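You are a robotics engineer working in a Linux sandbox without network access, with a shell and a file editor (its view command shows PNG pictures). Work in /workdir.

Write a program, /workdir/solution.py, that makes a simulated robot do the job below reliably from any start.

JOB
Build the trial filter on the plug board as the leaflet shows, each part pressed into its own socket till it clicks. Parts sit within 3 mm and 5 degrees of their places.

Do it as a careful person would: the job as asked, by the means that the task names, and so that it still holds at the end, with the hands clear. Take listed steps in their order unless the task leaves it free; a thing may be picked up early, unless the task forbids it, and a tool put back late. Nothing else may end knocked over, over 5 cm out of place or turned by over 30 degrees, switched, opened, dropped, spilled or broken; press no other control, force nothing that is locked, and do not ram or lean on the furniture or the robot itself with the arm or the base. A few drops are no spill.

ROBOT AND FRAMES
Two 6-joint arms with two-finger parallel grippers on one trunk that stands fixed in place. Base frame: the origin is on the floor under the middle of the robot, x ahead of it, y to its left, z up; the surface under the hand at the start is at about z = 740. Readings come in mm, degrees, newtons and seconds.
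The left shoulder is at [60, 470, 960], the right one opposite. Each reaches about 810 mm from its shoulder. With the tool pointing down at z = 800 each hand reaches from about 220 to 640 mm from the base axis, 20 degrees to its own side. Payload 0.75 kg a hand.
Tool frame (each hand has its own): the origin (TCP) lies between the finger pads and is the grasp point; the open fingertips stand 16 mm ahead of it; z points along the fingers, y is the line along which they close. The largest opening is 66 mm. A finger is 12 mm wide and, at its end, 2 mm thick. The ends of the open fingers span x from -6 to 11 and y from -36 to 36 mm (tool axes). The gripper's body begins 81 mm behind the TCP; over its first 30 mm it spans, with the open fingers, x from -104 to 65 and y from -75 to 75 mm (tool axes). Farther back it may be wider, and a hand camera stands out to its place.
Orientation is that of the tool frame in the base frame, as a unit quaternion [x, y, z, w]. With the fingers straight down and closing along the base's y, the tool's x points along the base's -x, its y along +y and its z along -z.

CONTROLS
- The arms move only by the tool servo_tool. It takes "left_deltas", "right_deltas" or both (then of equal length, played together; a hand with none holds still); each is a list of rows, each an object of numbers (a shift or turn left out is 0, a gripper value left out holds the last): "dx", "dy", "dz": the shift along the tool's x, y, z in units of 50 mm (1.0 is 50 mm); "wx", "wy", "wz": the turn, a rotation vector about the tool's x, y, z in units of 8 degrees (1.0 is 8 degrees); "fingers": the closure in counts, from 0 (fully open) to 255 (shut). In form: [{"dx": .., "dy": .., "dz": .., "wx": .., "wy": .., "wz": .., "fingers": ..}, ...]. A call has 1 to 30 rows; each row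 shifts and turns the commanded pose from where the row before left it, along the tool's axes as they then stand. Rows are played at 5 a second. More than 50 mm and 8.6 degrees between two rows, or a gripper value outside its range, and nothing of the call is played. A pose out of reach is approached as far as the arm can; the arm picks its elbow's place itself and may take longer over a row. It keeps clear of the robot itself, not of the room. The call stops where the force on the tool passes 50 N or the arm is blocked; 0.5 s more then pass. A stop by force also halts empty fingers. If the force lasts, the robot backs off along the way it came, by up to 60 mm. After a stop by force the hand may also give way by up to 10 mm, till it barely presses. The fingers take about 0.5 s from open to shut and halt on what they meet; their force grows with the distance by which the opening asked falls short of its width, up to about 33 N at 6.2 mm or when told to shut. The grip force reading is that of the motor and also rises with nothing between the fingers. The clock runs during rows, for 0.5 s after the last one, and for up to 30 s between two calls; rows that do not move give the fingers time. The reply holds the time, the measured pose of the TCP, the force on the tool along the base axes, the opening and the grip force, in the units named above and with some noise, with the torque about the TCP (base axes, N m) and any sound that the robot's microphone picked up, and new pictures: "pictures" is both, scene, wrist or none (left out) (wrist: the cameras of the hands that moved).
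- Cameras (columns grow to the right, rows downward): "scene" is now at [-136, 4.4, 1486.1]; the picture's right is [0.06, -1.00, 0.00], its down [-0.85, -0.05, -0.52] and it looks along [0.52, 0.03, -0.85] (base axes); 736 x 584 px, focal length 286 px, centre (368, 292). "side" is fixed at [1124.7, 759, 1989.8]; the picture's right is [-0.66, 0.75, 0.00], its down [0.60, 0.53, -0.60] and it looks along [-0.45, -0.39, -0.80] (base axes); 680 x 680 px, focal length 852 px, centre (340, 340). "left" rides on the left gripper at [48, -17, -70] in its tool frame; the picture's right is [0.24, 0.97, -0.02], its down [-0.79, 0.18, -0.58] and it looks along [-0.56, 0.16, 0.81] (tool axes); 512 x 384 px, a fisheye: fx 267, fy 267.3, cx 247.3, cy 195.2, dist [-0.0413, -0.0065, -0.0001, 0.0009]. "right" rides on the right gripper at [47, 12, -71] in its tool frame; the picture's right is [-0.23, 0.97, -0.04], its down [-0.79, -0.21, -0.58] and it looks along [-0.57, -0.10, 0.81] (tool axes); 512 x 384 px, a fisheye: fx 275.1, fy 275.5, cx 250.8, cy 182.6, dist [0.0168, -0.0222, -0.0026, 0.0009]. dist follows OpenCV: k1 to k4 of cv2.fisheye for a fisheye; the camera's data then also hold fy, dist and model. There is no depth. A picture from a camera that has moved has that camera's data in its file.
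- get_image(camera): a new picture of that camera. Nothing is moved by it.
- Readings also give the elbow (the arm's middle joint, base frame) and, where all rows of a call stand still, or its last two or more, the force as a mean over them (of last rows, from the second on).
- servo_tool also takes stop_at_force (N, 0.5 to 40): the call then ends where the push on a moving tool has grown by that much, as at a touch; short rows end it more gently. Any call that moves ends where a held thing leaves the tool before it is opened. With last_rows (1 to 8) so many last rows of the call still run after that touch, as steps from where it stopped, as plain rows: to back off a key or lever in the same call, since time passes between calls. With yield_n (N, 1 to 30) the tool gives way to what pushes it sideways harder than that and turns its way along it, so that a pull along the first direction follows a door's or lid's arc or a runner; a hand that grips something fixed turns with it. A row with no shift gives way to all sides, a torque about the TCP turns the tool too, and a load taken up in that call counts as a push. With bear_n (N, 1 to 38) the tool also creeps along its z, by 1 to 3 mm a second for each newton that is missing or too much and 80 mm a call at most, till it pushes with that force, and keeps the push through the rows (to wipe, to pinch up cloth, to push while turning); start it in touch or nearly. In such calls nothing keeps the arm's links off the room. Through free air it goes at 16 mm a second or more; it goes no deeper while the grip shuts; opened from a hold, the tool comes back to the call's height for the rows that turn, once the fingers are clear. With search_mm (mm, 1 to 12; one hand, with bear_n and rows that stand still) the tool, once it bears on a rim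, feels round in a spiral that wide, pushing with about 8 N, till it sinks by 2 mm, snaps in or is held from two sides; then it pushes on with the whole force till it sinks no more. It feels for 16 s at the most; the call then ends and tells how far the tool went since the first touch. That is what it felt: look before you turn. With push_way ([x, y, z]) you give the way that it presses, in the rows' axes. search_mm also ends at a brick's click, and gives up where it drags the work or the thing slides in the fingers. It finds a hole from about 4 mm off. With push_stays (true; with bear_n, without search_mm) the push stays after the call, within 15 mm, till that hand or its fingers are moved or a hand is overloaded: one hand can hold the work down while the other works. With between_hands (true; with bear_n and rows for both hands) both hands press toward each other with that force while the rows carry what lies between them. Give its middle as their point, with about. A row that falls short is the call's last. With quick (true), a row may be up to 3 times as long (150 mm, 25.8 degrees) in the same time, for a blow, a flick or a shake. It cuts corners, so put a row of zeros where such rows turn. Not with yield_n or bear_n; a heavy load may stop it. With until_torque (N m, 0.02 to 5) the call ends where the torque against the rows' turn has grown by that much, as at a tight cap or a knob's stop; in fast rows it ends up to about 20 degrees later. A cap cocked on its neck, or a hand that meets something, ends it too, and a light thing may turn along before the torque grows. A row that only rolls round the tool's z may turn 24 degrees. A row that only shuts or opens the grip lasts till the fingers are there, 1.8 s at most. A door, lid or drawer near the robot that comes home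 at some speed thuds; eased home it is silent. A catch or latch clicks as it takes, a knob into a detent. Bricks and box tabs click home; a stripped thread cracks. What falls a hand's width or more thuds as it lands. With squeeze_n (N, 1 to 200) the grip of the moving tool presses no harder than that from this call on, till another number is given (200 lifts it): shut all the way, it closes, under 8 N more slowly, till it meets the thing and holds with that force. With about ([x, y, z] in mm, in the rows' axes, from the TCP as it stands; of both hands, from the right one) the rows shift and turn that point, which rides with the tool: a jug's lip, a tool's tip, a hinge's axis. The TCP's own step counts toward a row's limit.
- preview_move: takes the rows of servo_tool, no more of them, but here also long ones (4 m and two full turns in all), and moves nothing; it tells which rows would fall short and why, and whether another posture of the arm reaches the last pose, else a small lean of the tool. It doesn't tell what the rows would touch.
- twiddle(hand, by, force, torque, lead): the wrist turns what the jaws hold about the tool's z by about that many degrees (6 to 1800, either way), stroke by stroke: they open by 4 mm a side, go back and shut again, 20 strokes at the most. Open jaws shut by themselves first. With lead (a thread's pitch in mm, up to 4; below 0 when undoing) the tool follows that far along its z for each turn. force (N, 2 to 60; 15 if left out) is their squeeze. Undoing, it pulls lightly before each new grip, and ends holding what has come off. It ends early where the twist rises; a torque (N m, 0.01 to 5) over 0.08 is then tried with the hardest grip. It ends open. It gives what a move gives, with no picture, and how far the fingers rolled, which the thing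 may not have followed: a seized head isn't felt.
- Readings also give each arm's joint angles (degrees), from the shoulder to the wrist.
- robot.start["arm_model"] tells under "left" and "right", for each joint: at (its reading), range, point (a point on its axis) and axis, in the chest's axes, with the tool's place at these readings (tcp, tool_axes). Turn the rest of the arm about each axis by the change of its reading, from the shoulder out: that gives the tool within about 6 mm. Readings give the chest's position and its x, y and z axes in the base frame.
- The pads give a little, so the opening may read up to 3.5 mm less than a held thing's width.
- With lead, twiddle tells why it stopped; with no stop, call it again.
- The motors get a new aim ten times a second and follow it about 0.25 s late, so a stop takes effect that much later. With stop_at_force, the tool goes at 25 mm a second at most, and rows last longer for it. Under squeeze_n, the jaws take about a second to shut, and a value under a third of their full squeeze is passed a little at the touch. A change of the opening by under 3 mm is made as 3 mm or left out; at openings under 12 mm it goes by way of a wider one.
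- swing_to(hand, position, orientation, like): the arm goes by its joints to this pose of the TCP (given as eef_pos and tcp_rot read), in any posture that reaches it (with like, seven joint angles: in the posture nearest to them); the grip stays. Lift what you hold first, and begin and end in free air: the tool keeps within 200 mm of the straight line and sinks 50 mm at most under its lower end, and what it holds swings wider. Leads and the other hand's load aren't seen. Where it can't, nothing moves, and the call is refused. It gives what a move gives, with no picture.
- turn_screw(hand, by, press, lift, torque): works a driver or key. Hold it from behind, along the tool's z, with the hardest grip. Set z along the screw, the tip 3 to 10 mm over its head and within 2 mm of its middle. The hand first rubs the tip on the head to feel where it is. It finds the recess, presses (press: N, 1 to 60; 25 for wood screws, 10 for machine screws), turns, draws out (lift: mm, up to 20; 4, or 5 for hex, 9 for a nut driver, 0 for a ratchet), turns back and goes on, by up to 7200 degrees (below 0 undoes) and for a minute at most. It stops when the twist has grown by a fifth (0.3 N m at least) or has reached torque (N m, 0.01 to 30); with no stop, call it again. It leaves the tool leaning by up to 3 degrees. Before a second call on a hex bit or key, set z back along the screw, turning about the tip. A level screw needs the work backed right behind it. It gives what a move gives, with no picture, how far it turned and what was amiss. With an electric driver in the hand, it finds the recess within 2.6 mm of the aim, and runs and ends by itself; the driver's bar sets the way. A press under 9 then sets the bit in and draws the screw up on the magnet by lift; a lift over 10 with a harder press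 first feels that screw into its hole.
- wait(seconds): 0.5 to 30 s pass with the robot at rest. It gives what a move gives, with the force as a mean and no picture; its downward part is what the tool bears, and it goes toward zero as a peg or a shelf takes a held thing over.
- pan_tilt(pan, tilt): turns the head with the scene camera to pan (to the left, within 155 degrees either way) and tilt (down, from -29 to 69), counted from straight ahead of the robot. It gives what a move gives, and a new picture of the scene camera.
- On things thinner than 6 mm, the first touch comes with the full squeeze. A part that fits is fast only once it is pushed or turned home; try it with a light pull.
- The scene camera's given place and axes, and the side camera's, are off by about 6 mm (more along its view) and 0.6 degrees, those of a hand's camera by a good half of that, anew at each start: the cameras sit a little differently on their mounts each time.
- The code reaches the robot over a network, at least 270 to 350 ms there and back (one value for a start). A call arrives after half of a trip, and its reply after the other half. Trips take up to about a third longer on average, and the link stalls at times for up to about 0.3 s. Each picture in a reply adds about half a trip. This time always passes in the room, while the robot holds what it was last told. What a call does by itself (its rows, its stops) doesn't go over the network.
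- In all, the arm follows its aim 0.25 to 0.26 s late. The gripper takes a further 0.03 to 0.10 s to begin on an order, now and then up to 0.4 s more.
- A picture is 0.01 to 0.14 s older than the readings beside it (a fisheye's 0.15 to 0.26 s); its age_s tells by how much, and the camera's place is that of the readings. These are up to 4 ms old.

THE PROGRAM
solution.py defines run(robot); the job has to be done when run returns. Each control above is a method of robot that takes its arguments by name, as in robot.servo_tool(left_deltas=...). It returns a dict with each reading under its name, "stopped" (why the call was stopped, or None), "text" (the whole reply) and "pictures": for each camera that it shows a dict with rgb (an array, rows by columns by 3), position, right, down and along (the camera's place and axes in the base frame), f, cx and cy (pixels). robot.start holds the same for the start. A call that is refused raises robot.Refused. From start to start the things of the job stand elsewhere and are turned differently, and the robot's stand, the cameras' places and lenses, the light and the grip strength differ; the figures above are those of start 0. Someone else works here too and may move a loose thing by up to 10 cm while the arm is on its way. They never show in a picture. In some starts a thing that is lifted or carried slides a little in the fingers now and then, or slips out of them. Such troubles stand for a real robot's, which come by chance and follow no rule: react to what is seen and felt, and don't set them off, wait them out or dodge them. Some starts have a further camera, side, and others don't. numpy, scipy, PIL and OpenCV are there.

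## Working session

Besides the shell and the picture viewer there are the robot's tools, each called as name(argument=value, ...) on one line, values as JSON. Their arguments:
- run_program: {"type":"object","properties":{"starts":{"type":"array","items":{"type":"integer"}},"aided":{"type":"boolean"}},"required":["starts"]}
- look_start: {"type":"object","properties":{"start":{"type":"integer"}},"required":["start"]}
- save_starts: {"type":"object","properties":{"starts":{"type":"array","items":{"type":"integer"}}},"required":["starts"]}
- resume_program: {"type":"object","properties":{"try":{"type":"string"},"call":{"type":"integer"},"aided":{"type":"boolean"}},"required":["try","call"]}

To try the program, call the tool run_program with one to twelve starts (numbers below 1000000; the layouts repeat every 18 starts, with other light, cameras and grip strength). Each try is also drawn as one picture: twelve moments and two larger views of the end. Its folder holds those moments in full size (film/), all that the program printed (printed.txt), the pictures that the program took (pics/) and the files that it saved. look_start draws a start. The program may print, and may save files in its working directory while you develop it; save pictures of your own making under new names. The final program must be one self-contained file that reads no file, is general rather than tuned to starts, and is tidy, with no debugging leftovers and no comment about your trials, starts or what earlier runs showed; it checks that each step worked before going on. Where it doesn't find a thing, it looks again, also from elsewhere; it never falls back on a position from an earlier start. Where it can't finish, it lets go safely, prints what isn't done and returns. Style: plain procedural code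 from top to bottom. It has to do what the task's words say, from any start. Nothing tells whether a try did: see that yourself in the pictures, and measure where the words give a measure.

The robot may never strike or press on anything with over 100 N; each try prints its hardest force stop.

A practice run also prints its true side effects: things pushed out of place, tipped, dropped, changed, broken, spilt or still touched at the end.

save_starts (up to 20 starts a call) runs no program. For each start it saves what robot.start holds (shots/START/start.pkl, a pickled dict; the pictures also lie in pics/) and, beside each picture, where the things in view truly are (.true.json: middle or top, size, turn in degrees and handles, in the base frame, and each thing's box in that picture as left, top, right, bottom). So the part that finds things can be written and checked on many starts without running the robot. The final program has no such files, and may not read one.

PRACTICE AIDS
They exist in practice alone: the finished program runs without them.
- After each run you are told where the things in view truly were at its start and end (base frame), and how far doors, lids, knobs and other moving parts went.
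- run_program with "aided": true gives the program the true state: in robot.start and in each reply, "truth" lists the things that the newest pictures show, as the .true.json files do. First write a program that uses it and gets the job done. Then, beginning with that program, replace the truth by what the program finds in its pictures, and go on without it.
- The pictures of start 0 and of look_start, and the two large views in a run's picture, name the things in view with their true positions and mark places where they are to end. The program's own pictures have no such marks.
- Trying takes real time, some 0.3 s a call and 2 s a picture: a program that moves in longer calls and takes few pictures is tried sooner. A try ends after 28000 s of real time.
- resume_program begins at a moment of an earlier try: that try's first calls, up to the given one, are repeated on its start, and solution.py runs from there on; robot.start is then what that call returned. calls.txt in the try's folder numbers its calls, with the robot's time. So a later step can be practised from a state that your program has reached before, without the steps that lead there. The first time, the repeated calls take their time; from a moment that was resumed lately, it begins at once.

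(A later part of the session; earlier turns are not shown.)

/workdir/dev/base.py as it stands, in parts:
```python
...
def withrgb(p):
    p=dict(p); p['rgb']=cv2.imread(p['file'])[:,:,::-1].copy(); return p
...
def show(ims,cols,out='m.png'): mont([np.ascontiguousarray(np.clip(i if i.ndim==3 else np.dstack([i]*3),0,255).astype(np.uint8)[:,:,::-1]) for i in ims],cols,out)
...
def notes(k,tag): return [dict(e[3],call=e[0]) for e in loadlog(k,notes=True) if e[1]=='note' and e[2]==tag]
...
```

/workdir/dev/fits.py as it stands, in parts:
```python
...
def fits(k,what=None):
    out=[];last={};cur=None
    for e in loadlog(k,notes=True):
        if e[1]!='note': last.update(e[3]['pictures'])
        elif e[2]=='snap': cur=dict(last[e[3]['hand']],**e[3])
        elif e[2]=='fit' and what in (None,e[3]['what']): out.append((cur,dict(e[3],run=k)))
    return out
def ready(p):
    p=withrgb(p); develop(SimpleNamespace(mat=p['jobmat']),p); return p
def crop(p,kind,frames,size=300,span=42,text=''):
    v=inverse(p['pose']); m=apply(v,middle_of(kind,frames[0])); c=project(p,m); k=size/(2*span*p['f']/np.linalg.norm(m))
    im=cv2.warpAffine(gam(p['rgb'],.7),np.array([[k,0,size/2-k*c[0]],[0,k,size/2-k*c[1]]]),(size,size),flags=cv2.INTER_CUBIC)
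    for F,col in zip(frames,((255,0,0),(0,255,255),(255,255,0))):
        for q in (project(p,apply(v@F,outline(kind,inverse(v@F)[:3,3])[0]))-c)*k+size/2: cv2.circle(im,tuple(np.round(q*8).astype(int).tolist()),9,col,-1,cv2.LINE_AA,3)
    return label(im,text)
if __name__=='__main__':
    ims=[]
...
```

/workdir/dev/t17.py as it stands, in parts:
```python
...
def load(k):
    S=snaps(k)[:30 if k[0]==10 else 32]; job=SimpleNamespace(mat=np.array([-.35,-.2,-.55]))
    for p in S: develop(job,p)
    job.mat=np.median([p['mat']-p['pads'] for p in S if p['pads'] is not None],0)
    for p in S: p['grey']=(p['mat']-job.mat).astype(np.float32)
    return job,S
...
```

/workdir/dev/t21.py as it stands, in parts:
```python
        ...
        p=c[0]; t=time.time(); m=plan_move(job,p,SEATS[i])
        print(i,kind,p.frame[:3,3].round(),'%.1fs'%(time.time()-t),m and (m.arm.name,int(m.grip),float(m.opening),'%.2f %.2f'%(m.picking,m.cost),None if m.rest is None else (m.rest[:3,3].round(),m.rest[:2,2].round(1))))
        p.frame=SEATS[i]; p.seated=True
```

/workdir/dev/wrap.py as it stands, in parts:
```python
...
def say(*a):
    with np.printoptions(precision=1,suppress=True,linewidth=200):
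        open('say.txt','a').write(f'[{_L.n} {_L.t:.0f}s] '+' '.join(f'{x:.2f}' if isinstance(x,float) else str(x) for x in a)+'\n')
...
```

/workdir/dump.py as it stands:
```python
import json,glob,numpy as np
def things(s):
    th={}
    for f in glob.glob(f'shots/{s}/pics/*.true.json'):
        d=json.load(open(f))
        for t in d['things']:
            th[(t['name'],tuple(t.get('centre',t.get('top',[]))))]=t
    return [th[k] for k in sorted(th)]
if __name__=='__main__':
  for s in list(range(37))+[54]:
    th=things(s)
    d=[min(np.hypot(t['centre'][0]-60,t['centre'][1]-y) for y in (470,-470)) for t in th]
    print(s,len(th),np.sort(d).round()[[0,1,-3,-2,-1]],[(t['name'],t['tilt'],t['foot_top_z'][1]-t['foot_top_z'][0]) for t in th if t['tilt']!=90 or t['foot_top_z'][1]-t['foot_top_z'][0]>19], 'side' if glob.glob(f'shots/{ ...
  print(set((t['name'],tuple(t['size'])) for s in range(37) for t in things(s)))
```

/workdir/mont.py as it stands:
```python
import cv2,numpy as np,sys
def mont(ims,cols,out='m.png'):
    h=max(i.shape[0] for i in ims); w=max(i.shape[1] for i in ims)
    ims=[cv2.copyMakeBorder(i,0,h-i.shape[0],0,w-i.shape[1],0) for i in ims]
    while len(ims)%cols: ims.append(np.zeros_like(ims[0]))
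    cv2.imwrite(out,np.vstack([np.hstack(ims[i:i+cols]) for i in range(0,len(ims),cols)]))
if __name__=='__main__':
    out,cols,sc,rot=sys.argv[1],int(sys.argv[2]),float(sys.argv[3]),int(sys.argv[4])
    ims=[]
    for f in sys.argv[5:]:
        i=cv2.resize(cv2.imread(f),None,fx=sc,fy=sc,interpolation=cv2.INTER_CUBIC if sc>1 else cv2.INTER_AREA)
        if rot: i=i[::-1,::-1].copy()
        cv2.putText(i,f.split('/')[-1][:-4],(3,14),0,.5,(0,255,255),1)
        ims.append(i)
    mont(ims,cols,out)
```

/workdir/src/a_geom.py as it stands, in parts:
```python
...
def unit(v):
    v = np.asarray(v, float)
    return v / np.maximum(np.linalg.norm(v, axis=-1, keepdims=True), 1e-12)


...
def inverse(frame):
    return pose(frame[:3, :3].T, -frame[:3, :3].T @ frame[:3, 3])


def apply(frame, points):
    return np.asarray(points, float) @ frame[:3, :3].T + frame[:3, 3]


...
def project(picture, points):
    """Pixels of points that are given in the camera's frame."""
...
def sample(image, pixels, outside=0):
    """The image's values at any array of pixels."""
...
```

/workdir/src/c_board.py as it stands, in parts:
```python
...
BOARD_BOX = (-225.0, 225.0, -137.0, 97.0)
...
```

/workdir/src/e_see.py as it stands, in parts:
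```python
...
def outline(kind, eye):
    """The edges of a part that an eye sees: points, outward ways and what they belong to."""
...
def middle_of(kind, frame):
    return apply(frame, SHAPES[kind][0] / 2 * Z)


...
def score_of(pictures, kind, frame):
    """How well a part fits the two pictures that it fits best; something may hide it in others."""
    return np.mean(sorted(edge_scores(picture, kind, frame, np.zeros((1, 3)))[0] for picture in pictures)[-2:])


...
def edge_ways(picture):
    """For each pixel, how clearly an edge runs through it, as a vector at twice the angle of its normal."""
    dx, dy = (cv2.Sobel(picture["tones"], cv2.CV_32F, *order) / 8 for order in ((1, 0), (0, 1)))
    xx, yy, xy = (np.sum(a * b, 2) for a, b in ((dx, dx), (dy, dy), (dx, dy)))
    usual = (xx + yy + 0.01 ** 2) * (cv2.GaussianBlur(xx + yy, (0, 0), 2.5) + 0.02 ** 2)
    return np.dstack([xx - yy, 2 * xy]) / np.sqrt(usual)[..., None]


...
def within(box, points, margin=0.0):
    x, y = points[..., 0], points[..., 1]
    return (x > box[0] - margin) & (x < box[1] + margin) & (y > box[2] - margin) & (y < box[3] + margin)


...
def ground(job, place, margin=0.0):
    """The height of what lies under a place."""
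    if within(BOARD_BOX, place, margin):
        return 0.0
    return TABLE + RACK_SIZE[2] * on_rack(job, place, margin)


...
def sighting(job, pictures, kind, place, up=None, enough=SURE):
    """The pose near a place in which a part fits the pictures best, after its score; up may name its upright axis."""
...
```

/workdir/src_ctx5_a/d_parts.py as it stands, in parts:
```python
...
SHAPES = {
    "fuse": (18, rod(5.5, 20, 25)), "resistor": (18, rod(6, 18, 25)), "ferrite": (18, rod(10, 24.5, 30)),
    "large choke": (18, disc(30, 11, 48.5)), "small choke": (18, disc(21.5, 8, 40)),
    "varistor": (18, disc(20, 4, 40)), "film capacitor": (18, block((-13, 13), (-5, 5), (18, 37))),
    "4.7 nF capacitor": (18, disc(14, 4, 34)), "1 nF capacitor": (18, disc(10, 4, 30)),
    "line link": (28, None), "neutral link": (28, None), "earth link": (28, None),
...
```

```bash
cd /workdir/dev; cat > w2.py <<'E'
import glob,re,sys,numpy as np,collections
np.set_printoptions(precision=1,suppress=True,linewidth=200)
def vec(s): return [np.array(list(map(float,v.split()))) for v in re.findall(r'\[([-\d. ]+)\]',s)]
C=collections.Counter(); rows=[]
for f in sorted(sum((glob.glob(f'/workdir/runs/{int(r):03d}_*/say.txt') for r in sys.argv[1:]),[])):
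    att=[]
    for l in open(f):
        t=l.split('] ',1)[1].strip() if '] ' in l else ''
        if t.startswith('====='): sock=int(t.split()[1])
        if t.startswith('plan'): n=0; hand=t.split("'")[1] if "'" in t else None
        if t.startswith('hover'): n+=1; a=dict(f=f.split('/')[-2],sock=sock,hand=hand,n=n,hover=vec(t)[0],ok=None); rows.append(a)
        if t.startswith('down'):
            a['down']=vec(t)[0]; a['F']=vec(t)[1]
            if a['down'][2]<12.2: a['ok']='down'
        if t.startswith('circle') and vec(t)[0][2]<12.2: a['ok']='c'+t.split()[1]
for n in range(1,7): print(n,collections.Counter(a['ok'] for a in rows if a['n']==n))
for a in rows:
    if a['ok']!='down' and a['n']<3: print(a['f'],a['sock'],a['hand'][0],a['n'],a['hover'],a['down'],a['F'][2],a['ok'])
E
python w2.py 19 20
```

```text
1 Counter({'down': 368, 'c1.50': 68, 'c3': 34, None: 25})
2 Counter({'down': 96, None: 5, 'c3': 4, 'c1.50': 3})
3 Counter({'down': 86, None: 6})
4 Counter({'down': 84, None: 3})
5 Counter({'down': 82, 'c3': 2, None: 1})
6 Counter({'down': 80, 'c1.50': 1, 'c3': 1, None: 1})
019_start16 0 l 1 [-0.3 -0.5 20.2] [ 2.9  3.2 15.1] 13.1 c3
019_start16 2 l 1 [-0.   0.6 21. ] [ 0.4  0.7 15.5] 9.4 c1.50
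019_start16 3 r 1 [-0.3  0.6 20.4] [-1.5  2.2 15. ] 15.0 c3
019_start16 5 l 1 [-0.3  0.1 20.6] [ 0.2  0.6 12.4] 19.4 c1.50
019_start16 7 r 1 [ 0.2 -0.1 20.2] [-1.6  0.8 14.9] 17.2 c1.50
019_start16 18 l 1 [ 0.3 -0.4 19.2] [ 2.7  2.4 15.5] 6.1 c1.50
019_start16 12 l 1 [ 0.6 -2.9 20.3] [ 2.7 -0.3 15.2] 15.6 c3
019_start16 9 l 1 [ 0.3  0.4 20.3] [ 1.8 -1.6 15.3] 10.6 None
019_start16 9 l 2 [-0.8 -1.4 20.2] [ 0.7 -2.6 14.6] 10.6 c3
019_start16 10 l 1 [-1.2 -0.5 18.4] [ 1.8 -1.  16. ] 15.8 None
019_start16 10 l 2 [-1.4 -0.4 19.4] [ 2.  -1.5 15.9] 8.7 None
019_start16 8 l 1 [-0.3  0.2 20.3] [ 2.1 -0.2 15. ] 16.4 c1.50
019_start17 2 l 1 [-0.1 -0.4 19.4] [ 0.4  2.2 12.6] 9.6 c1.50
019_start17 6 l 1 [-0.4  2.  20.7] [ 0.6  2.4 14.3] 12.7 c1.50
019_start17 10 l 1 [-0.3 -0.2 19.1] [ 0.5  2.1 15.2] 12.9 c1.50
019_start19 6 l 1 [ 0.1 -0.3 19.1] [ 5.1  1.6 14.9] 6.2 c1.50
019_start19 7 r 1 [-0.1  0.4 20.2] [-0.8  1.8 14.6] 15.1 c1.50
019_start19 19 l 1 [ 0.4  0.8 21.4] [ 1.5  0.7 13.8] 7.2 c1.50
019_start19 17 l 1 [-0.7  0.1 18.1] [ 1.7  3.4 14.9] 8.2 None
019_start19 17 l 2 [-0.4  0.1 19.6] [ 2.8  1.4 16.7] 11.8 c1.50
019_start19 16 l 1 [-0.2  0.3 19.7] [ 2.8  3.4 15.4] 6.8 None
019_start19 16 l 2 [-0.7 -0.  19.3] [ 1.8  1.5 14.6] 9.5 c3
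019_start19 16 r 1 [-1.9  2.5 21.8] [-3.5  1.8 13.4] 5.2 c1.50
019_start19 10 r 1 [ 0.1  0.5 19.4] [-4.   4.  15.7] 11.9 None
019_start20 0 l 1 [ 0.3 -0.5 20. ] [ 2.4  1.4 14.5] 10.8 c3
019_start20 6 r 1 [ 0.1  0.9 19.3] [-1.5  3.1 15.7] 12.6 c1.50
019_start20 14 l 1 [ 0.2  0.4 21.2] [ 0.6  0.6 12.5] 12.9 c1.50
019_start20 11 r 1 [ 0.8  0.7 20.2] [ 0.1  1.2 14. ] 15.1 c1.50
019_start21 0 l 1 [ 0.3  0.4 20.4] [ 3.6  3.7 14.5] 8.0 c3
019_start21 3 r 1 [-0.4  0.4 20.1] [-1.1  1.5 14.9] 12.9 c1.50
019_start21 5 l 1 [ 0.4  0.2 19.5] [ 5.7  3.9 15.1] 9.5 c1.50
019_start21 4 l 1 [ 0.1  0.  19.3] [ 2.1  2.2 14.6] 24.0 c3
019_start21 7 r 1 [ 0.1  0.4 20.9] [-4.4  3.2 15.2] 11.4 c3
019_start21 19 l 1 [ 0.5 -0.6 21.5] [ 0.9  0.7 13.5] 8.8 c3
019_start21 13 l 1 [-0.4 -0.1 21.3] [ 2.2  4.  15.5] 8.3 None
019_start21 9 l 1 [ 0.6  0.1 19.5] [ 3.8  1.6 14.9] 11.0 c3
019_start22 4 l 1 [-0.5 -0.6 20.6] [ 1.6  2.5 14.3] 14.4 c1.50
019_start22 19 r 1 [-0.4  1.  20.3] [ 0.5  2.9 15.7] 16.1 None
019_start22 19 r 2 [-0.7 -0.1 20.4] [ 0.   2.2 15.5] 16.2 None
019_start22 17 l 1 [ 1.3  2.4 20.5] [ 2.6  4.1 15.2] 6.1 c1.50
019_start22 16 l 1 [ 0.  -0.1 20.5] [ 0.6  1.  14. ] 9.9 c1.50
019_start22 14 l 1 [ 0.8  0.4 21.4] [ 2.9  0.5 13.2] 11.5 c1.50
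019_start22 14 l 1 [-0.5 -0.1 20.2] [ 1.9  1.1 14.3] 11.0 c1.50
019_start22 12 r 1 [ 0.1 -0.4 19.3] [-4.3 -0.4 14.5] 9.5 c1.50
019_start22 10 r 1 [ 0.1  0.1 20.1] [ 0.4 -1.7 16. ] 18.0 None
019_start22 10 r 2 [ 0.  -0.6 20.3] [-1.4 -0.8 15.2] 15.9 c3
019_start22 9 r 1 [-0.2 -0.3 20.3] [-1.9 -0.9 14.7] 10.3 c3
019_start22 11 r 1 [ 1.7 -2.8 21.3] [ 0.9 -4.9 14.3] 19.0 None
019_start22 11 r 2 [ 0.3 -0.4 18.8] [-0.7 -1.5 13.9] 17.5 c1.50
019_start22 15 r 1 [-0.1  0.3 19.9] [-3.7  3.1 19. ] 17.6 None
019_start23 1 l 1 [ 0.2  0.1 20.3] [ 1.4  0.8 14.4] 13.5 c1.50
019_start23 2 l 1 [ 0.1 -0.3 18.2] [ 0.3 -0.1 12.5] 10.2 c1.50
019_start23 5 l 1 [-0.2 -0.1 19.3] [ 0.7  0.6 12.3] 16.6 c1.50
019_start23 18 l 1 [-0.3  0.4 19. ] [ 2.2  3.5 15.6] 4.7 c1.50
019_start23 16 l 1 [-0.1  0.6 19.6] [ 0.5  0.3 14.4] 14.2 c3
019_start23 14 l 1 [ 0.4 -0.3 19.1] [ 1.1  1.1 14.6] 14.7 c3
019_start23 13 l 1 [-2.1  1.7 19.9] [ 0.2  2.9 15.1] 12.1 c3
019_start24 17 l 1 [-0.3 -0.4 20. ] [-0.2  0.5 12.4] 9.8 c1.50
019_start24 16 l 1 [ 0.3  0.5 19.2] [-0.1  0.7 12.7] 10.3 c1.50
019_start24 10 l 1 [ 0.3  0.3 19.2] [ 3.   3.5 16.4] 11.0 c1.50
019_start25 0 l 1 [ 0.3 -0.4 19.6] [ 3.3  3.  14.4] 11.6 c1.50
019_start25 16 l 1 [ 1.3 -0.6 16. ] [ 1.9  1.  13.7] -0.4 c1.50
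019_start25 14 l 1 [ 0.2  0.  19.3] [ 0.8  0.7 12.6] 11.5 c1.50
019_start25 13 l 1 [-0.5  0.2 20. ] [ 0.7  1.4 13.2] 16.9 c3
019_start25 11 r 1 [ 0.3 -0.2 17.9] [-1.2  2.3 13.5] 21.0 None
019_start25 11 r 2 [ 1.1  0.7 18. ] [-1.4  3.2 13.8] 21.0 c3
019_start25 11 r 1 [-3.8 -3.  15.6] [-6.8  1.6 14.6] 19.7 c3
019_start25 10 l 1 [ 0.  -0.2 20.3] [ 0.9 -0.7 14.2] 9.4 c1.50
019_start54 19 l 1 [ 0.  -0.4 19.1] [ 4.   0.5 15.2] 7.1 c3
019_start54 18 l 2 [-0.4  0.9 19.6] [ 1.2  0.7 12.4] 4.6 c1.50
019_start54 18 r 1 [ 0.  -0.3 18.9] [-10.3   3.3  14.7] 16.1 None
019_start54 18 r 1 [ 0.1 -2.7 15.1] [-7.9  1.  13.9] 16.0 c3
019_start54 18 r 1 [-3.5  4.1 24.6] [-8.3  4.  15. ] 15.4 None
019_start54 18 r 1 [ 3.1  0.4 18.2] [-5.9  5.  14.8] 16.0 None
019_start54 18 r 1 [-0.  -0.1 19.7] [-10.2   1.4  13.4] 13.3 c1.50
020_start15 0 l 1 [ 0.2  0.2 20.1] [ 0.9  1.9 13.8] 17.2 c1.50
020_start15 2 l 1 [ 0.7  0.3 22.2] [ 1.9  1.4 15. ] 2.4 c1.50
020_start15 19 l 1 [ 0.2  0.5 20.9] [ 0.4  1.2 14.5] 10.5 c1.50
020_start15 17 l 1 [ 0.3 -0.3 20.9] [ 0.1  0.6 12.3] 11.9 c1.50
020_start15 13 l 1 [-0.  -0.4 20.4] [ 0.9  1.6 14.1] 15.4 c1.50
020_start15 9 l 1 [-0.2 -0.2 18.7] [ 1.3  0.8 14.1] 20.4 c1.50
020_start16 13 l 1 [ 1.   1.3 21.3] [-0.4  1.8 14.6] 19.9 c1.50
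020_start16 8 l 1 [ 0.3  0.4 19.4] [ 1.   2.1 15.1] 23.1 None
020_start19 0 l 1 [ 0.1  0.  20.8] [ 3.1  5.3 16.4] 11.1 None
020_start19 0 l 2 [ 0.1  0.5 18.9] [ 3.4  4.2 16.1] 11.8 None
020_start19 1 l 1 [ 2.  -0.6 21. ] [ 4.5  1.4 14.9] 10.2 c3
020_start19 5 l 1 [-0.3  0.4 20.6] [ 3.4  4.2 15.5] 10.0 c1.50
020_start19 16 l 1 [-0.5  0.  19.8] [ 1.4  1.9 15. ] 9.8 c3
020_start19 14 l 1 [ 0.6  0.1 19.9] [ 3.1  1.  14.9] 11.6 c1.50
020_start19 13 l 1 [ 1.2  1.3 21.7] [ 5.3  4.4 15.2] 9.2 c1.50
020_start21 3 r 1 [-0.2 -0.2 20.4] [-3.5  3.7 14.9] 7.3 c1.50
020_start21 6 l 1 [ 0.9  0.2 21.1] [ 1.3  1.8 14.7] 10.2 c1.50
020_start21 18 r 1 [ 0.2  0.5 19.3] [-3.5  4.5 15.4] 9.0 c1.50
020_start21 19 l 1 [ 0.3  0.2 19.1] [ 1.2  0.6 14.5] 8.0 c3
020_start22 5 r 1 [ 0.6 -0.2 20. ] [-1.   0.5 13. ] 7.8 c1.50
020_start22 4 l 1 [-0.   0.5 20.1] [ 0.8  3.5 14. ] 17.8 c1.50
020_start22 19 r 1 [-0.8  1.9 19.7] [-0.6  2.2 15.4] 12.1 c3
020_start22 17 l 1 [ 2.  -0.  22.2] [ 2.3  0.4 14.6] 9.3 c1.50
020_start22 16 l 1 [-0.2  1.6 20.1] [ 0.4  0.8 13.4] 7.0 c1.50
020_start22 13 l 1 [-0.2 -0.1 20.2] [ 2.9  3.2 15.4] 8.5 c3
020_start22 12 r 1 [-0.1 -0.5 19.1] [-3.6  2.  15.5] 5.2 c1.50
020_start22 9 r 1 [-0.5 -0.  21.8] [-4.2  1.3 14.8] 7.8 c3
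020_start24 0 l 1 [ 0.   0.4 20.2] [ 0.4  2.5 12.9] 15.2 c1.50
020_start24 4 l 1 [ 0.2  0.1 20.9] [ 0.4  1.8 15.1] 14.7 c3
020_start24 5 l 1 [-0.2 -0.5 19.5] [ 1.4  1.4 14.6] 19.4 c1.50
020_start24 9 l 1 [-0.9  0.7 20. ] [-0.4  3.8 15.4] 15.5 c3
020_start24 8 l 1 [-0.5  0.3 19.9] [-0.2  4.7 15.7] 19.6 c3
020_start24 10 l 1 [ 0.4  0.  20. ] [ 2.   4.7 15.5] 9.1 c1.50
020_start25 18 r 1 [-2.9  2.3 23.4] [-3.1  3.3 15. ] 7.9 None
020_start25 19 l 1 [-0.5  0.2 18.4] [ 2.6  1.3 14.7] 10.1 c1.50
020_start25 17 l 1 [-0.2 -0.3 19.1] [ 3.   2.7 15. ] 10.4 c3
020_start25 15 l 1 [-0.3 -0.3 19.5] [ 3.4  2.9 15. ] 8.2 c3
020_start25 14 l 1 [-0.8 -0.6 18.9] [ 0.4  0.6 12.9] 11.9 c1.50
020_start25 13 l 1 [ 0.7 -1.5 19.2] [ 2.   0.8 14.6] 15.9 c3
020_start25 12 l 1 [ 0.6 -0.3 19.7] [ 0.6  2.2 14.7] 17.8 c3
020_start25 9 l 1 [ 0.3 -0.5 19. ] [ 3.3  0.8 15. ] 16.3 None
020_start25 8 l 1 [ 2.5 -2.2 19.9] [ 4.2 -0.2 14.2] 21.9 None
020_start25 8 l 1 [-0.1 -0.1 19.9] [ 1.5  2.1 15. ] 20.2 None
020_start25 8 l 2 [ 0.4  0.  19.3] [ 1.5  1.8 15.1] 16.1 None
020_start25 8 l 1 [-1.7 -0.3 19.8] [ 0.9  1.3 14.5] 17.9 c3
020_start25 10 l 1 [ 2.  -1.6 17.8] [ 3.7 -0.5 15. ] 12.1 None
020_start25 10 l 2 [ 0.3 -0.1 20. ] [ 3.9 -1.  14.8] 11.2 None
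020_start26 1 l 1 [-0.4  0.3 18.8] [ 0.4  1.7 15.3] 9.4 c1.50
020_start26 16 r 1 [ 0.   0.2 20.2] [-0.8  1.9 15.1] 17.1 None
020_start26 19 r 1 [ 0.6  0.3 20.3] [-0.4  1.1 14.3] 11.0 c1.50
020_start26 14 l 1 [-2.7  0.5 17. ] [-0.9  3.2 15. ] 9.5 c1.50
020_start26 13 l 1 [-0.6  1.3 23.1] [-1.4  1.7 14.8] 12.1 None
020_start26 9 r 1 [-0.2 -0.5 18.7] [-1.6  0.2 14.4] 10.0 c3
020_start26 11 r 1 [-0.5 -0.  18.7] [-1.3  0.9 14.7] 13.1 c1.50
020_start29 1 l 1 [-0.   0.6 20.4] [ 1.   3.2 15.7] 7.8 c3
020_start29 18 r 1 [-0.2  0.3 19.1] [-0.5  2.2 14.7] 14.2 c3
020_start29 17 l 1 [-0.   0.1 19.7] [ 0.1  0.4 13.2] 8.3 c1.50
020_start29 15 r 1 [-1.2 -1.  18.7] [-3.2  1.  15.7] 13.1 None
020_start29 12 l 1 [-0.1  0.3 19.9] [ 0.8  1.3 14.7] 15.0 c1.50
020_start29 10 r 1 [ 0.4  2.2 20.5] [ 0.3  2.  13.8] 16.5 c1.50
020_start29 8 l 1 [-0.1 -0.3 19.7] [ 1.2  0.4 14.1] 18.5 c1.50
020_start54 17 l 1 [-0.3 -0.5 20. ] [ 1.6  0.5 12.2] 9.5 None
020_start54 16 l 1 [-0.3  0.4 21.5] [ 1.2  0.9 12.9] 11.8 c1.50
020_start54 14 l 1 [ 0.3  0.  20.8] [ 2.   1.  14.6] 15.3 c1.50
```

```bash
cd /workdir/dev; cat > w3.py <<'E'
from fits import *
import base,random
def shape_score(p,kind,frame):
    view=inverse(p['pose'])@frame
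    points,normals,groups=outline(kind,inverse(view)[:3,3])
    pix=project(p,apply(view,points)); w=unit(project(p,apply(view,points+0.3*normals))-pix); x,y=w.T
    seen=sample(p['clear'],pix)*np.array([1,0.3,1,1])[groups]
    f=np.max([np.sum(sample(p['edges'],pix+k*w)*np.c_[x*x-y*y,2*x*y],1) for k in (-1,0,1)],0)
    return np.sum(np.minimum(f,1)*seen)/max(seen.sum(),0.5*len(points))
if __name__=='__main__':
  out=[]; random.seed(1)
  for s in map(int,sys.argv[2:]):
    k=(int(sys.argv[1]),s); a=notes(k,'arms')[0]; job=SimpleNamespace(racks=a['racks'],leaflet=a['leaflet'])
    st=notes(k,'state')
    for p,f in fits(k,'locate')[:42]:
        p=ready(p); p['edges']=edge_ways(p); job.mat=p['jobmat']; m=middle_of(f['kind'],f['frame'])
        onb=bool(within(BOARD_BOX,m))
        out.append(('pos',s,p['call'],f['kind'],onb,score_of([p],f['kind'],f['frame']),shape_score(p,f['kind'],f['frame'])))
        parts=[x for x in st if x['call']<=p['call']][-1]['parts']; taken=[middle_of(x['kind'],x['frame']) for x in parts if x['frame'] is not None]+[m]
        for kind in ('ferrite','fuse',random.choice(list(SHAPES))):
            q=m+np.array([random.uniform(-70,70),random.uniform(-70,70),0]); q[2]=ground(job,q)+10
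            sc,fr=sighting(job,[p],kind,q)
            if fr is None or min(np.linalg.norm((middle_of(kind,fr)-t)[:2]) for t in taken)<19: continue
            out.append(('neg',s,p['call'],kind,bool(within(BOARD_BOX,q)),sc,shape_score(p,kind,fr)))
  pickle.dump(out,open(f'/workdir/dev/w3_{sys.argv[2]}.pkl','wb'))
E
(time python w3.py 20 15 16 19 21 22) 2>&1 | tail -4 & python w3.py 20 24 25 26 29 54; wait; cat > w4.py <<'E'
from base import *
D=sum((pickle.load(open(f,'rb')) for f in glob.glob('dev/w3_*.pkl')),[])
im=np.full((720,720,3),255,np.uint8)
for t in np.arange(0,1.01,.1):
    cv2.line(im,(int(10+700*t),0),(int(10+700*t),720),(220,220,220)); cv2.line(im,(0,int(710-700*t)),(720,int(710-700*t)),(220,220,220)); cv2.putText(im,'%.1f'%t,(int(10+700*t),715),0,.35,(0,0,0)); cv2.putText(im,'%.1f'%t,(0,int(710-700*t)),0,.35,(0,0,0))
for w,s,c,kind,onb,a,b in D:
    cv2.circle(im,(int(10+700*a),int(710-700*b)),3,(0,0,255) if w=='pos' else (255,0,0),-1 if kind in('ferrite','fuse') else 1)
show([im],1)
print(len(D))
for d in D:
    if (d[0]=='pos' and d[5]<.5) or (d[0]=='neg' and d[5]+d[6]>.9): print(d[:5],'%.2f %.2f'%d[5:])
E
python w4.py
```

```text
real	1m37.311s
user	1m36.292s
sys	0m0.119s
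1070
('neg', 24, 206, 'fuse', True) 0.40 0.59
('pos', 24, 486, 'ferrite', True) 0.43 0.79
('neg', 25, 126, 'fuse', True) 0.41 0.49
('neg', 25, 349, 'ferrite', False) 0.41 0.59
('pos', 25, 555, 'ferrite', True) 0.47 0.82
('neg', 26, 226, 'line link', True) 0.43 0.62
('pos', 29, 255, '1 nF capacitor', True) 0.48 0.97
('pos', 29, 307, '4.7 nF capacitor', False) -0.07 0.09
('pos', 54, 59, 'fuse', True) 0.49 0.92
('pos', 54, 383, 'film capacitor', False) 0.47 0.79
('pos', 54, 521, 'ferrite', True) 0.48 0.76
('neg', 15, 326, '1 nF capacitor', True) 0.34 0.64
('pos', 15, 539, 'ferrite', True) 0.49 0.82
('neg', 15, 593, 'ferrite', True) 0.39 0.52
('neg', 16, 296, 'ferrite', True) 0.26 0.65
('neg', 16, 342, 'line link', True) 0.32 0.70
('pos', 16, 539, 'ferrite', True) 0.37 0.62
('pos', 16, 592, 'ferrite', False) 0.24 0.41
('neg', 16, 704, 'ferrite', True) 0.49 0.85
('neg', 19, 700, 'ferrite', False) 0.41 0.54
('pos', 21, 53, 'fuse', True) 0.46 0.89
('neg', 21, 361, 'earth link', True) 0.24 0.68
('pos', 21, 555, 'ferrite', True) 0.48 0.85
('neg', 22, 427, 'fuse', True) 0.25 0.69
```

View /workdir/m.png

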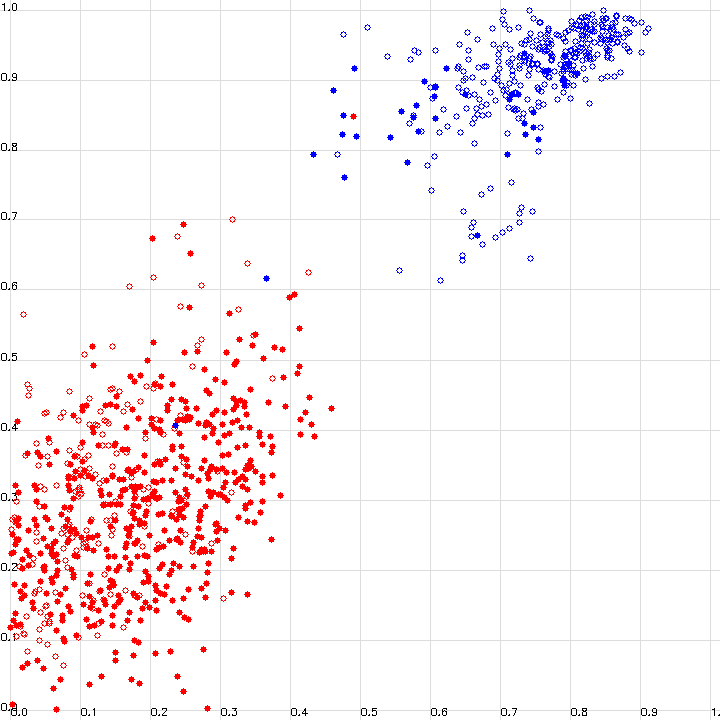

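```bash
cd /workdir/dev; cat u9.py; cat t17.py | head -40; cat > w5.py <<'E'
from fits import *
D=sum((pickle.load(open(f,'rb')) for f in glob.glob('dev/w3_*.pkl')),[])
want=[d for d in D if d[0]=='pos' and d[6]<.76 and d[5]>.3]; ims=[]
print(len(want))
for s in sorted({d[1] for d in want}):
    F={p['call']:(p,f) for p,f in fits((20,s),'locate')}
    for d in want:
        if d[1]==s: p,f=F[d[2]]; ims.append(crop(withrgb(p),f['kind'],[f['frame']],size=250,span=40,text='%d:%d %.2f %.2f'%(s,d[2],d[5],d[6])))
show(ims[:24],6)
E
python w5.py
```

```text
from base import *
import re
num=lambda l,i=1:np.array(re.findall(r'\[([^\]]*)\]',l)[i].split(),float)
run=int(sys.argv[1])
for s in map(int,sys.argv[2:]):
    txt=open(rundir((run,s))+'/say.txt').read().split('\n'); out=[]
    for i,l in enumerate(txt):
        if 'SEATED' in l or 'NO CLICK' in l:
            j=max(k for k in range(i) if '] down' in txt[k] or '] circle' in txt[k]); B=[m for m in txt[j:i] if ' bear ' in m]
            out.append('%.1f>%.1f/%.1f n%d F%.0f%s'%(np.linalg.norm(num(txt[j])[:2]),np.linalg.norm(num(B[-1],2)[:2]),num(B[-1],2)[2],len(B)-1,num(B[-2],4)[2],'' if 'SEAT' in l else '!'))
    print(s,' | '.join(out))
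from base import *
from scipy.optimize import linear_sum_assignment
GT=pickle.load(open('dev/gt.pkl','rb'))
def drawpart(im,f,kind,P,col=(255,0,0)):
    for s in [plug(kind),*PINS]+([SHAPES[kind][1]] if SHAPES[kind][1] is not None else []):
        cv2.polylines(im,[np.round(cv2.convexHull(f(apply(P,s)).astype(np.float32))*8).astype(np.int32)],True,col,1,cv2.LINE_AA,3)
def load(k):
    S=snaps(k)[:30 if k[0]==10 else 32]; job=SimpleNamespace(mat=np.array([-.35,-.2,-.55]))
    for p in S: develop(job,p)
    job.mat=np.median([p['mat']-p['pads'] for p in S if p['pads'] is not None],0)
    for p in S: p['grey']=(p['mat']-job.mat).astype(np.float32)
    return job,S
def untone(t): return np.clip(np.exp(t@np.linalg.inv(np.array([[1,-1,0],[0,-1,1],[1/3,1/3,1/3]])).T+5.3)-12,0,255).astype(np.uint8)
if __name__=='__main__':
  ims=[]; COL=[]
  for s in map(int,sys.argv[2:]):
    t=time.time(); job,S=load((int(sys.argv[1]),s)); find_furniture(job,S); t1=time.time(); K=[k for _,k,*_ in SOCKETS]; F=[(sc,k,P) for k,(sc,P) in zip(K,sightings(job,S,K)) if sc]; t2=time.time()
    print(s,f'{t1-t:.1f}s {t2-t1:.1f}s found',len(F),np.sort([f[0] for f in F])[[0,1,2,3,10,-1]],job.leaflet[:2,3])
    for k,P,tt in GT.get(s,[]):
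        d=[(np.linalg.norm((f[2]-P)[:2,3]),np.degrees(np.arccos(min(1,f[2][:3,2]@P[:3,2]))),f[0]) for f in F if f[1]==k]; d=min(d) if d else (99,99,0)
        if d[0]>3 or d[1]>8: print('   off',k,np.array(d),P[:2,3],tt['tilt'])
    for sc,k,P in F: COL.append((s,k,plug_colour(best_views(S,middle_of(k,P),3),k,P),sc))
    G=level_grid((-590,590,-235,330),1.25,-8)[::-1]; im=np.ascontiguousarray(untone(bench_map(S,G)[0])); f=lambda P:np.c_[P[:,0]+590,G[0,0,1]-P[:,1]]/1.25
    for sc,k,P in F: drawpart(im,f,k,P,(255,0,0) if sc>.5 else (0,0,255))
    for r in job.racks: cv2.polylines(im,[cv2.convexHull(f(apply(r,block((-55,55),(-140,140),(0,)))).astype(np.int32))],True,(255,255,0))
    cv2.polylines(im,[f(apply(job.leaflet,[(-210,0,0),(210,0,0)])).astype(np.int32)],False,(255,0,255),1)
    ims.append(label(im,s))
  show(ims,2); pickle.dump(COL,open(f'dev/col{sys.argv[1]}.pkl','wb'))
23
```

View /workdir/m.png

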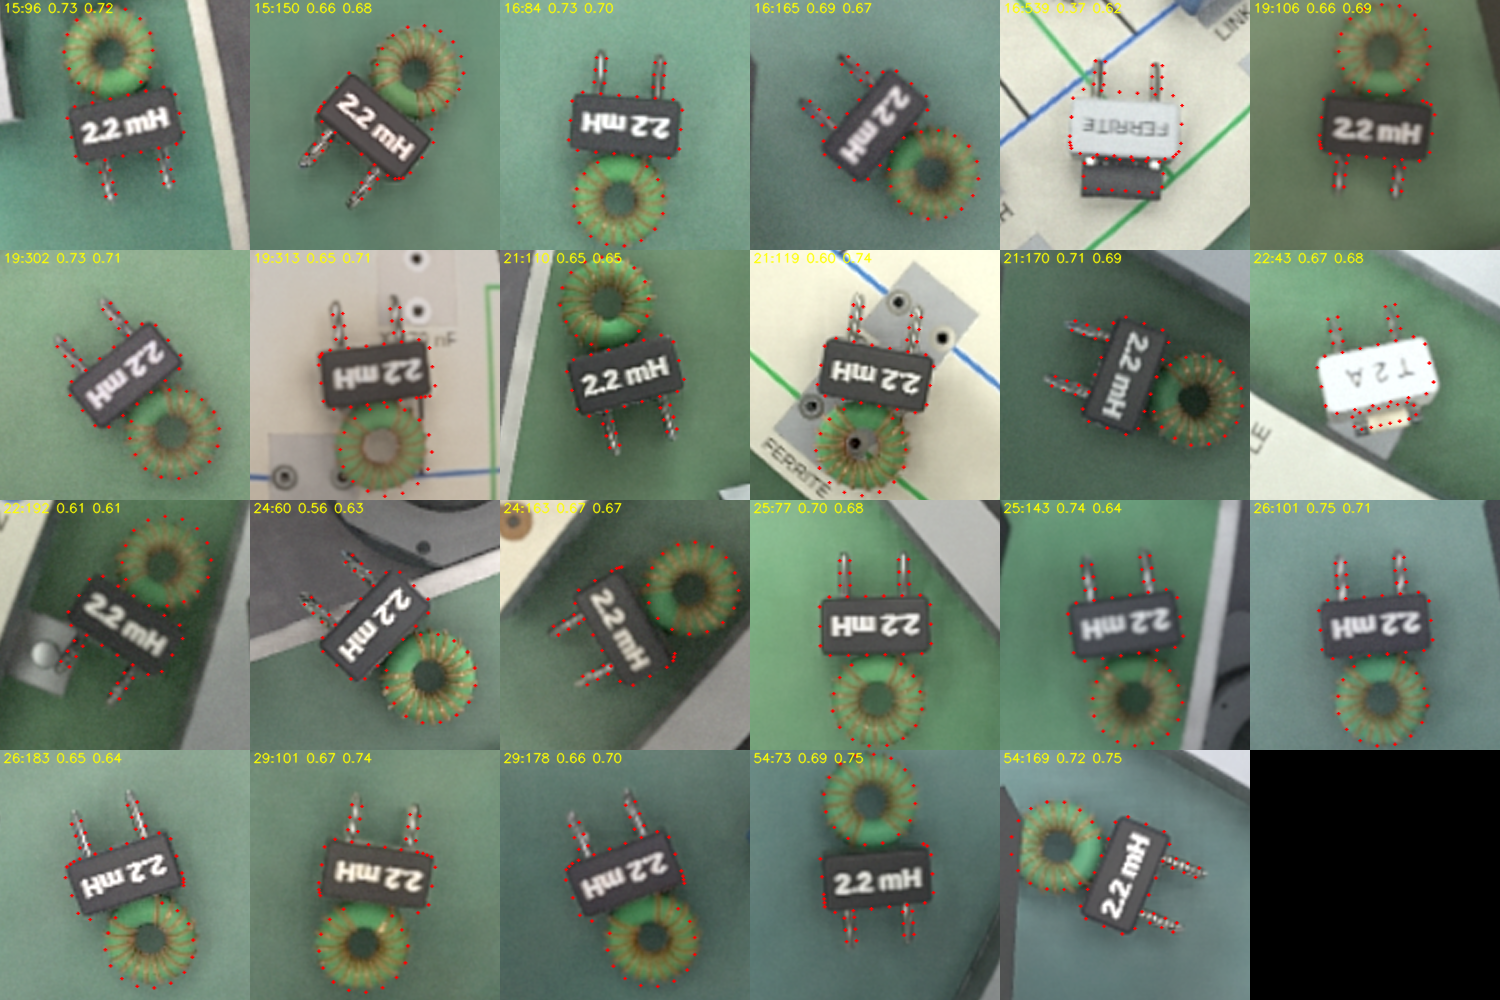

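```bash
cd /workdir; cp -r src src_ctx6_a; cd dev; (python t17.py 10 0 1 2 4 5 28 > /tmp/old10.txt; cp ../m.png /tmp/old10.png) & python t17.py 20 15 16 19 21 22 24 25 26 29 54 > /tmp/old20.txt; wait; cat /tmp/old10.txt /tmp/old20.txt; cat gt.py
```

```text
0 2.5s 19.5s found 20 [0.52 0.55 0.55 0.58 0.68 0.8 ] [ 40.13 176.02]
1 2.3s 24.7s found 19 [0.47 0.48 0.49 0.52 0.63 0.76] [-13.44 215.  ]
2 2.2s 27.2s found 20 [0.55 0.57 0.58 0.58 0.66 0.81] [-16.82 212.1 ]
4 2.2s 15.6s found 20 [0.52 0.54 0.61 0.63 0.73 0.84] [ 25.56 209.  ]
5 2.3s 15.0s found 20 [0.55 0.56 0.58 0.64 0.69 0.81] [ 28.62 161.64]
28 2.2s 20.2s found 20 [0.39 0.42 0.45 0.46 0.63 0.76] [ -7.91 203.31]
   off neutral link [ 3.09 15.08  0.42] [265.55   3.56] 90
15 3.0s 17.2s found 20 [0.52 0.58 0.59 0.59 0.68 0.82] [-47.31 179.03]
16 3.5s 22.7s found 20 [0.49 0.52 0.54 0.57 0.7  0.82] [ 25.61 179.14]
19 2.8s 21.6s found 20 [0.46 0.52 0.52 0.53 0.67 0.81] [-13.44 218.  ]
21 2.9s 8.9s found 20 [0.58 0.62 0.65 0.65 0.74 0.82] [  4.09 212.31]
22 2.5s 15.2s found 20 [0.51 0.56 0.56 0.57 0.68 0.8 ] [ 25.56 206.  ]
24 2.7s 9.6s found 20 [0.53 0.55 0.62 0.63 0.74 0.86] [ 34.2  212.55]
25 2.8s 24.1s found 20 [0.53 0.54 0.55 0.56 0.65 0.83] [ 80.82 206.1 ]
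26 2.6s 16.1s found 20 [0.52 0.55 0.57 0.62 0.67 0.78] [-38.31 188.03]
29 2.4s 15.3s found 20 [0.56 0.57 0.58 0.59 0.7  0.81] [ 13.56 218.  ]
54 2.4s 12.8s found 20 [0.29 0.58 0.59 0.6  0.68 0.82] [ 40.13 176.02]
from base import *
def lying(x,y,yaw,z=TABLE+8.5):
    d=turn(Z,yaw)@X; return pose(np.array([d,Z,np.cross(d,Z)]).T,(x,y,z))
def truth(k):
    S=snaps(k)[:30 if k[0]==10 else 32]; A=notes(k,'arms')[0]['arms']; B=between(A[0]['base'],A[1]['base'],.5)
    G=level_grid((-620,620,-300,340),1,-8); acc=np.zeros(G.shape); W=np.zeros(G.shape[:2])+1e-9
    for p in S:
        c=apply(inverse(p['pose']),G); px=project(p,c); d=np.linalg.norm(c,axis=-1)
        w=sample(clear_view(p),px)*((p['pose'][2,3]+8)/d**2*300)**4; v=sample(np.log(p['rgb'].astype(np.float32)+10),px)
        m=(w>.01)&(v[...,1]-v[...,0]>.15); v-=np.median(v[m],0)
        acc+=v*w[...,None]; W+=w
    M=(acc/W[...,None]).astype(np.float32); E=np.sqrt(sum((cv2.Sobel(cv2.GaussianBlur(M,(0,0),1),5,*o)**2).sum(2) for o in ((1,0),(0,1)))); E=np.minimum(E,1)
    T=[]
    for t in things(k[1]):
        kind=t['name'].replace(' plug','')
        if kind not in SHAPES: continue
        P=lying(*t['centre'][:2],t['yaw'],t['centre'][2]) if t.get('tilt',0)>45 else pose(turn(Z,t['yaw']),t['centre'])
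        T.append((kind,P@pose(place=(0,0,15-t['size'][2]/2)),t))
    pts=np.concatenate([apply(P,[(x,8.5,z) for x in(-17,17) for z in (3,9,15)]+[(x,8.5,z) for x in (-14,-5,5,14) for z in (0,SHAPES[kind][0])]) for kind,P,t in T if t.get('tilt',0)>45])
    pts=apply(B,pts); best=(0,)
    sh=np.stack(np.meshgrid(np.arange(-15,15,.5),np.arange(-15,15,.5)),-1).reshape(-1,2)
    for a in np.arange(-2,2,.05):
        sc=sample(E,(pts@turn(Z,a).T)[None,:,:2]+sh[:,None]+(620,300)).mean(1)
        if sc.max()>best[0]: best=(sc.max(),a,sh[sc.argmax()])
    C=pose(turn(Z,best[1]),[*best[2],0])@B; out=[]
    for kind,P,t in T:
        Q=C@P; yaw=np.degrees(np.arctan2(Q[1,0],Q[0,0]))
        out.append((kind,lying(*Q[:2,3],yaw) if t.get('tilt',0)>45 else Q,t))
    print(k,best,len(out)); return out
if __name__=='__main__':
    GT=pickle.load(open('dev/gt.pkl','rb')) if os.path.exists('dev/gt.pkl') else {}
    for s in sys.argv[2:]: GT[int(s)]=truth((int(sys.argv[1]),int(s)))
    pickle.dump(GT,open('dev/gt.pkl','wb'))
```

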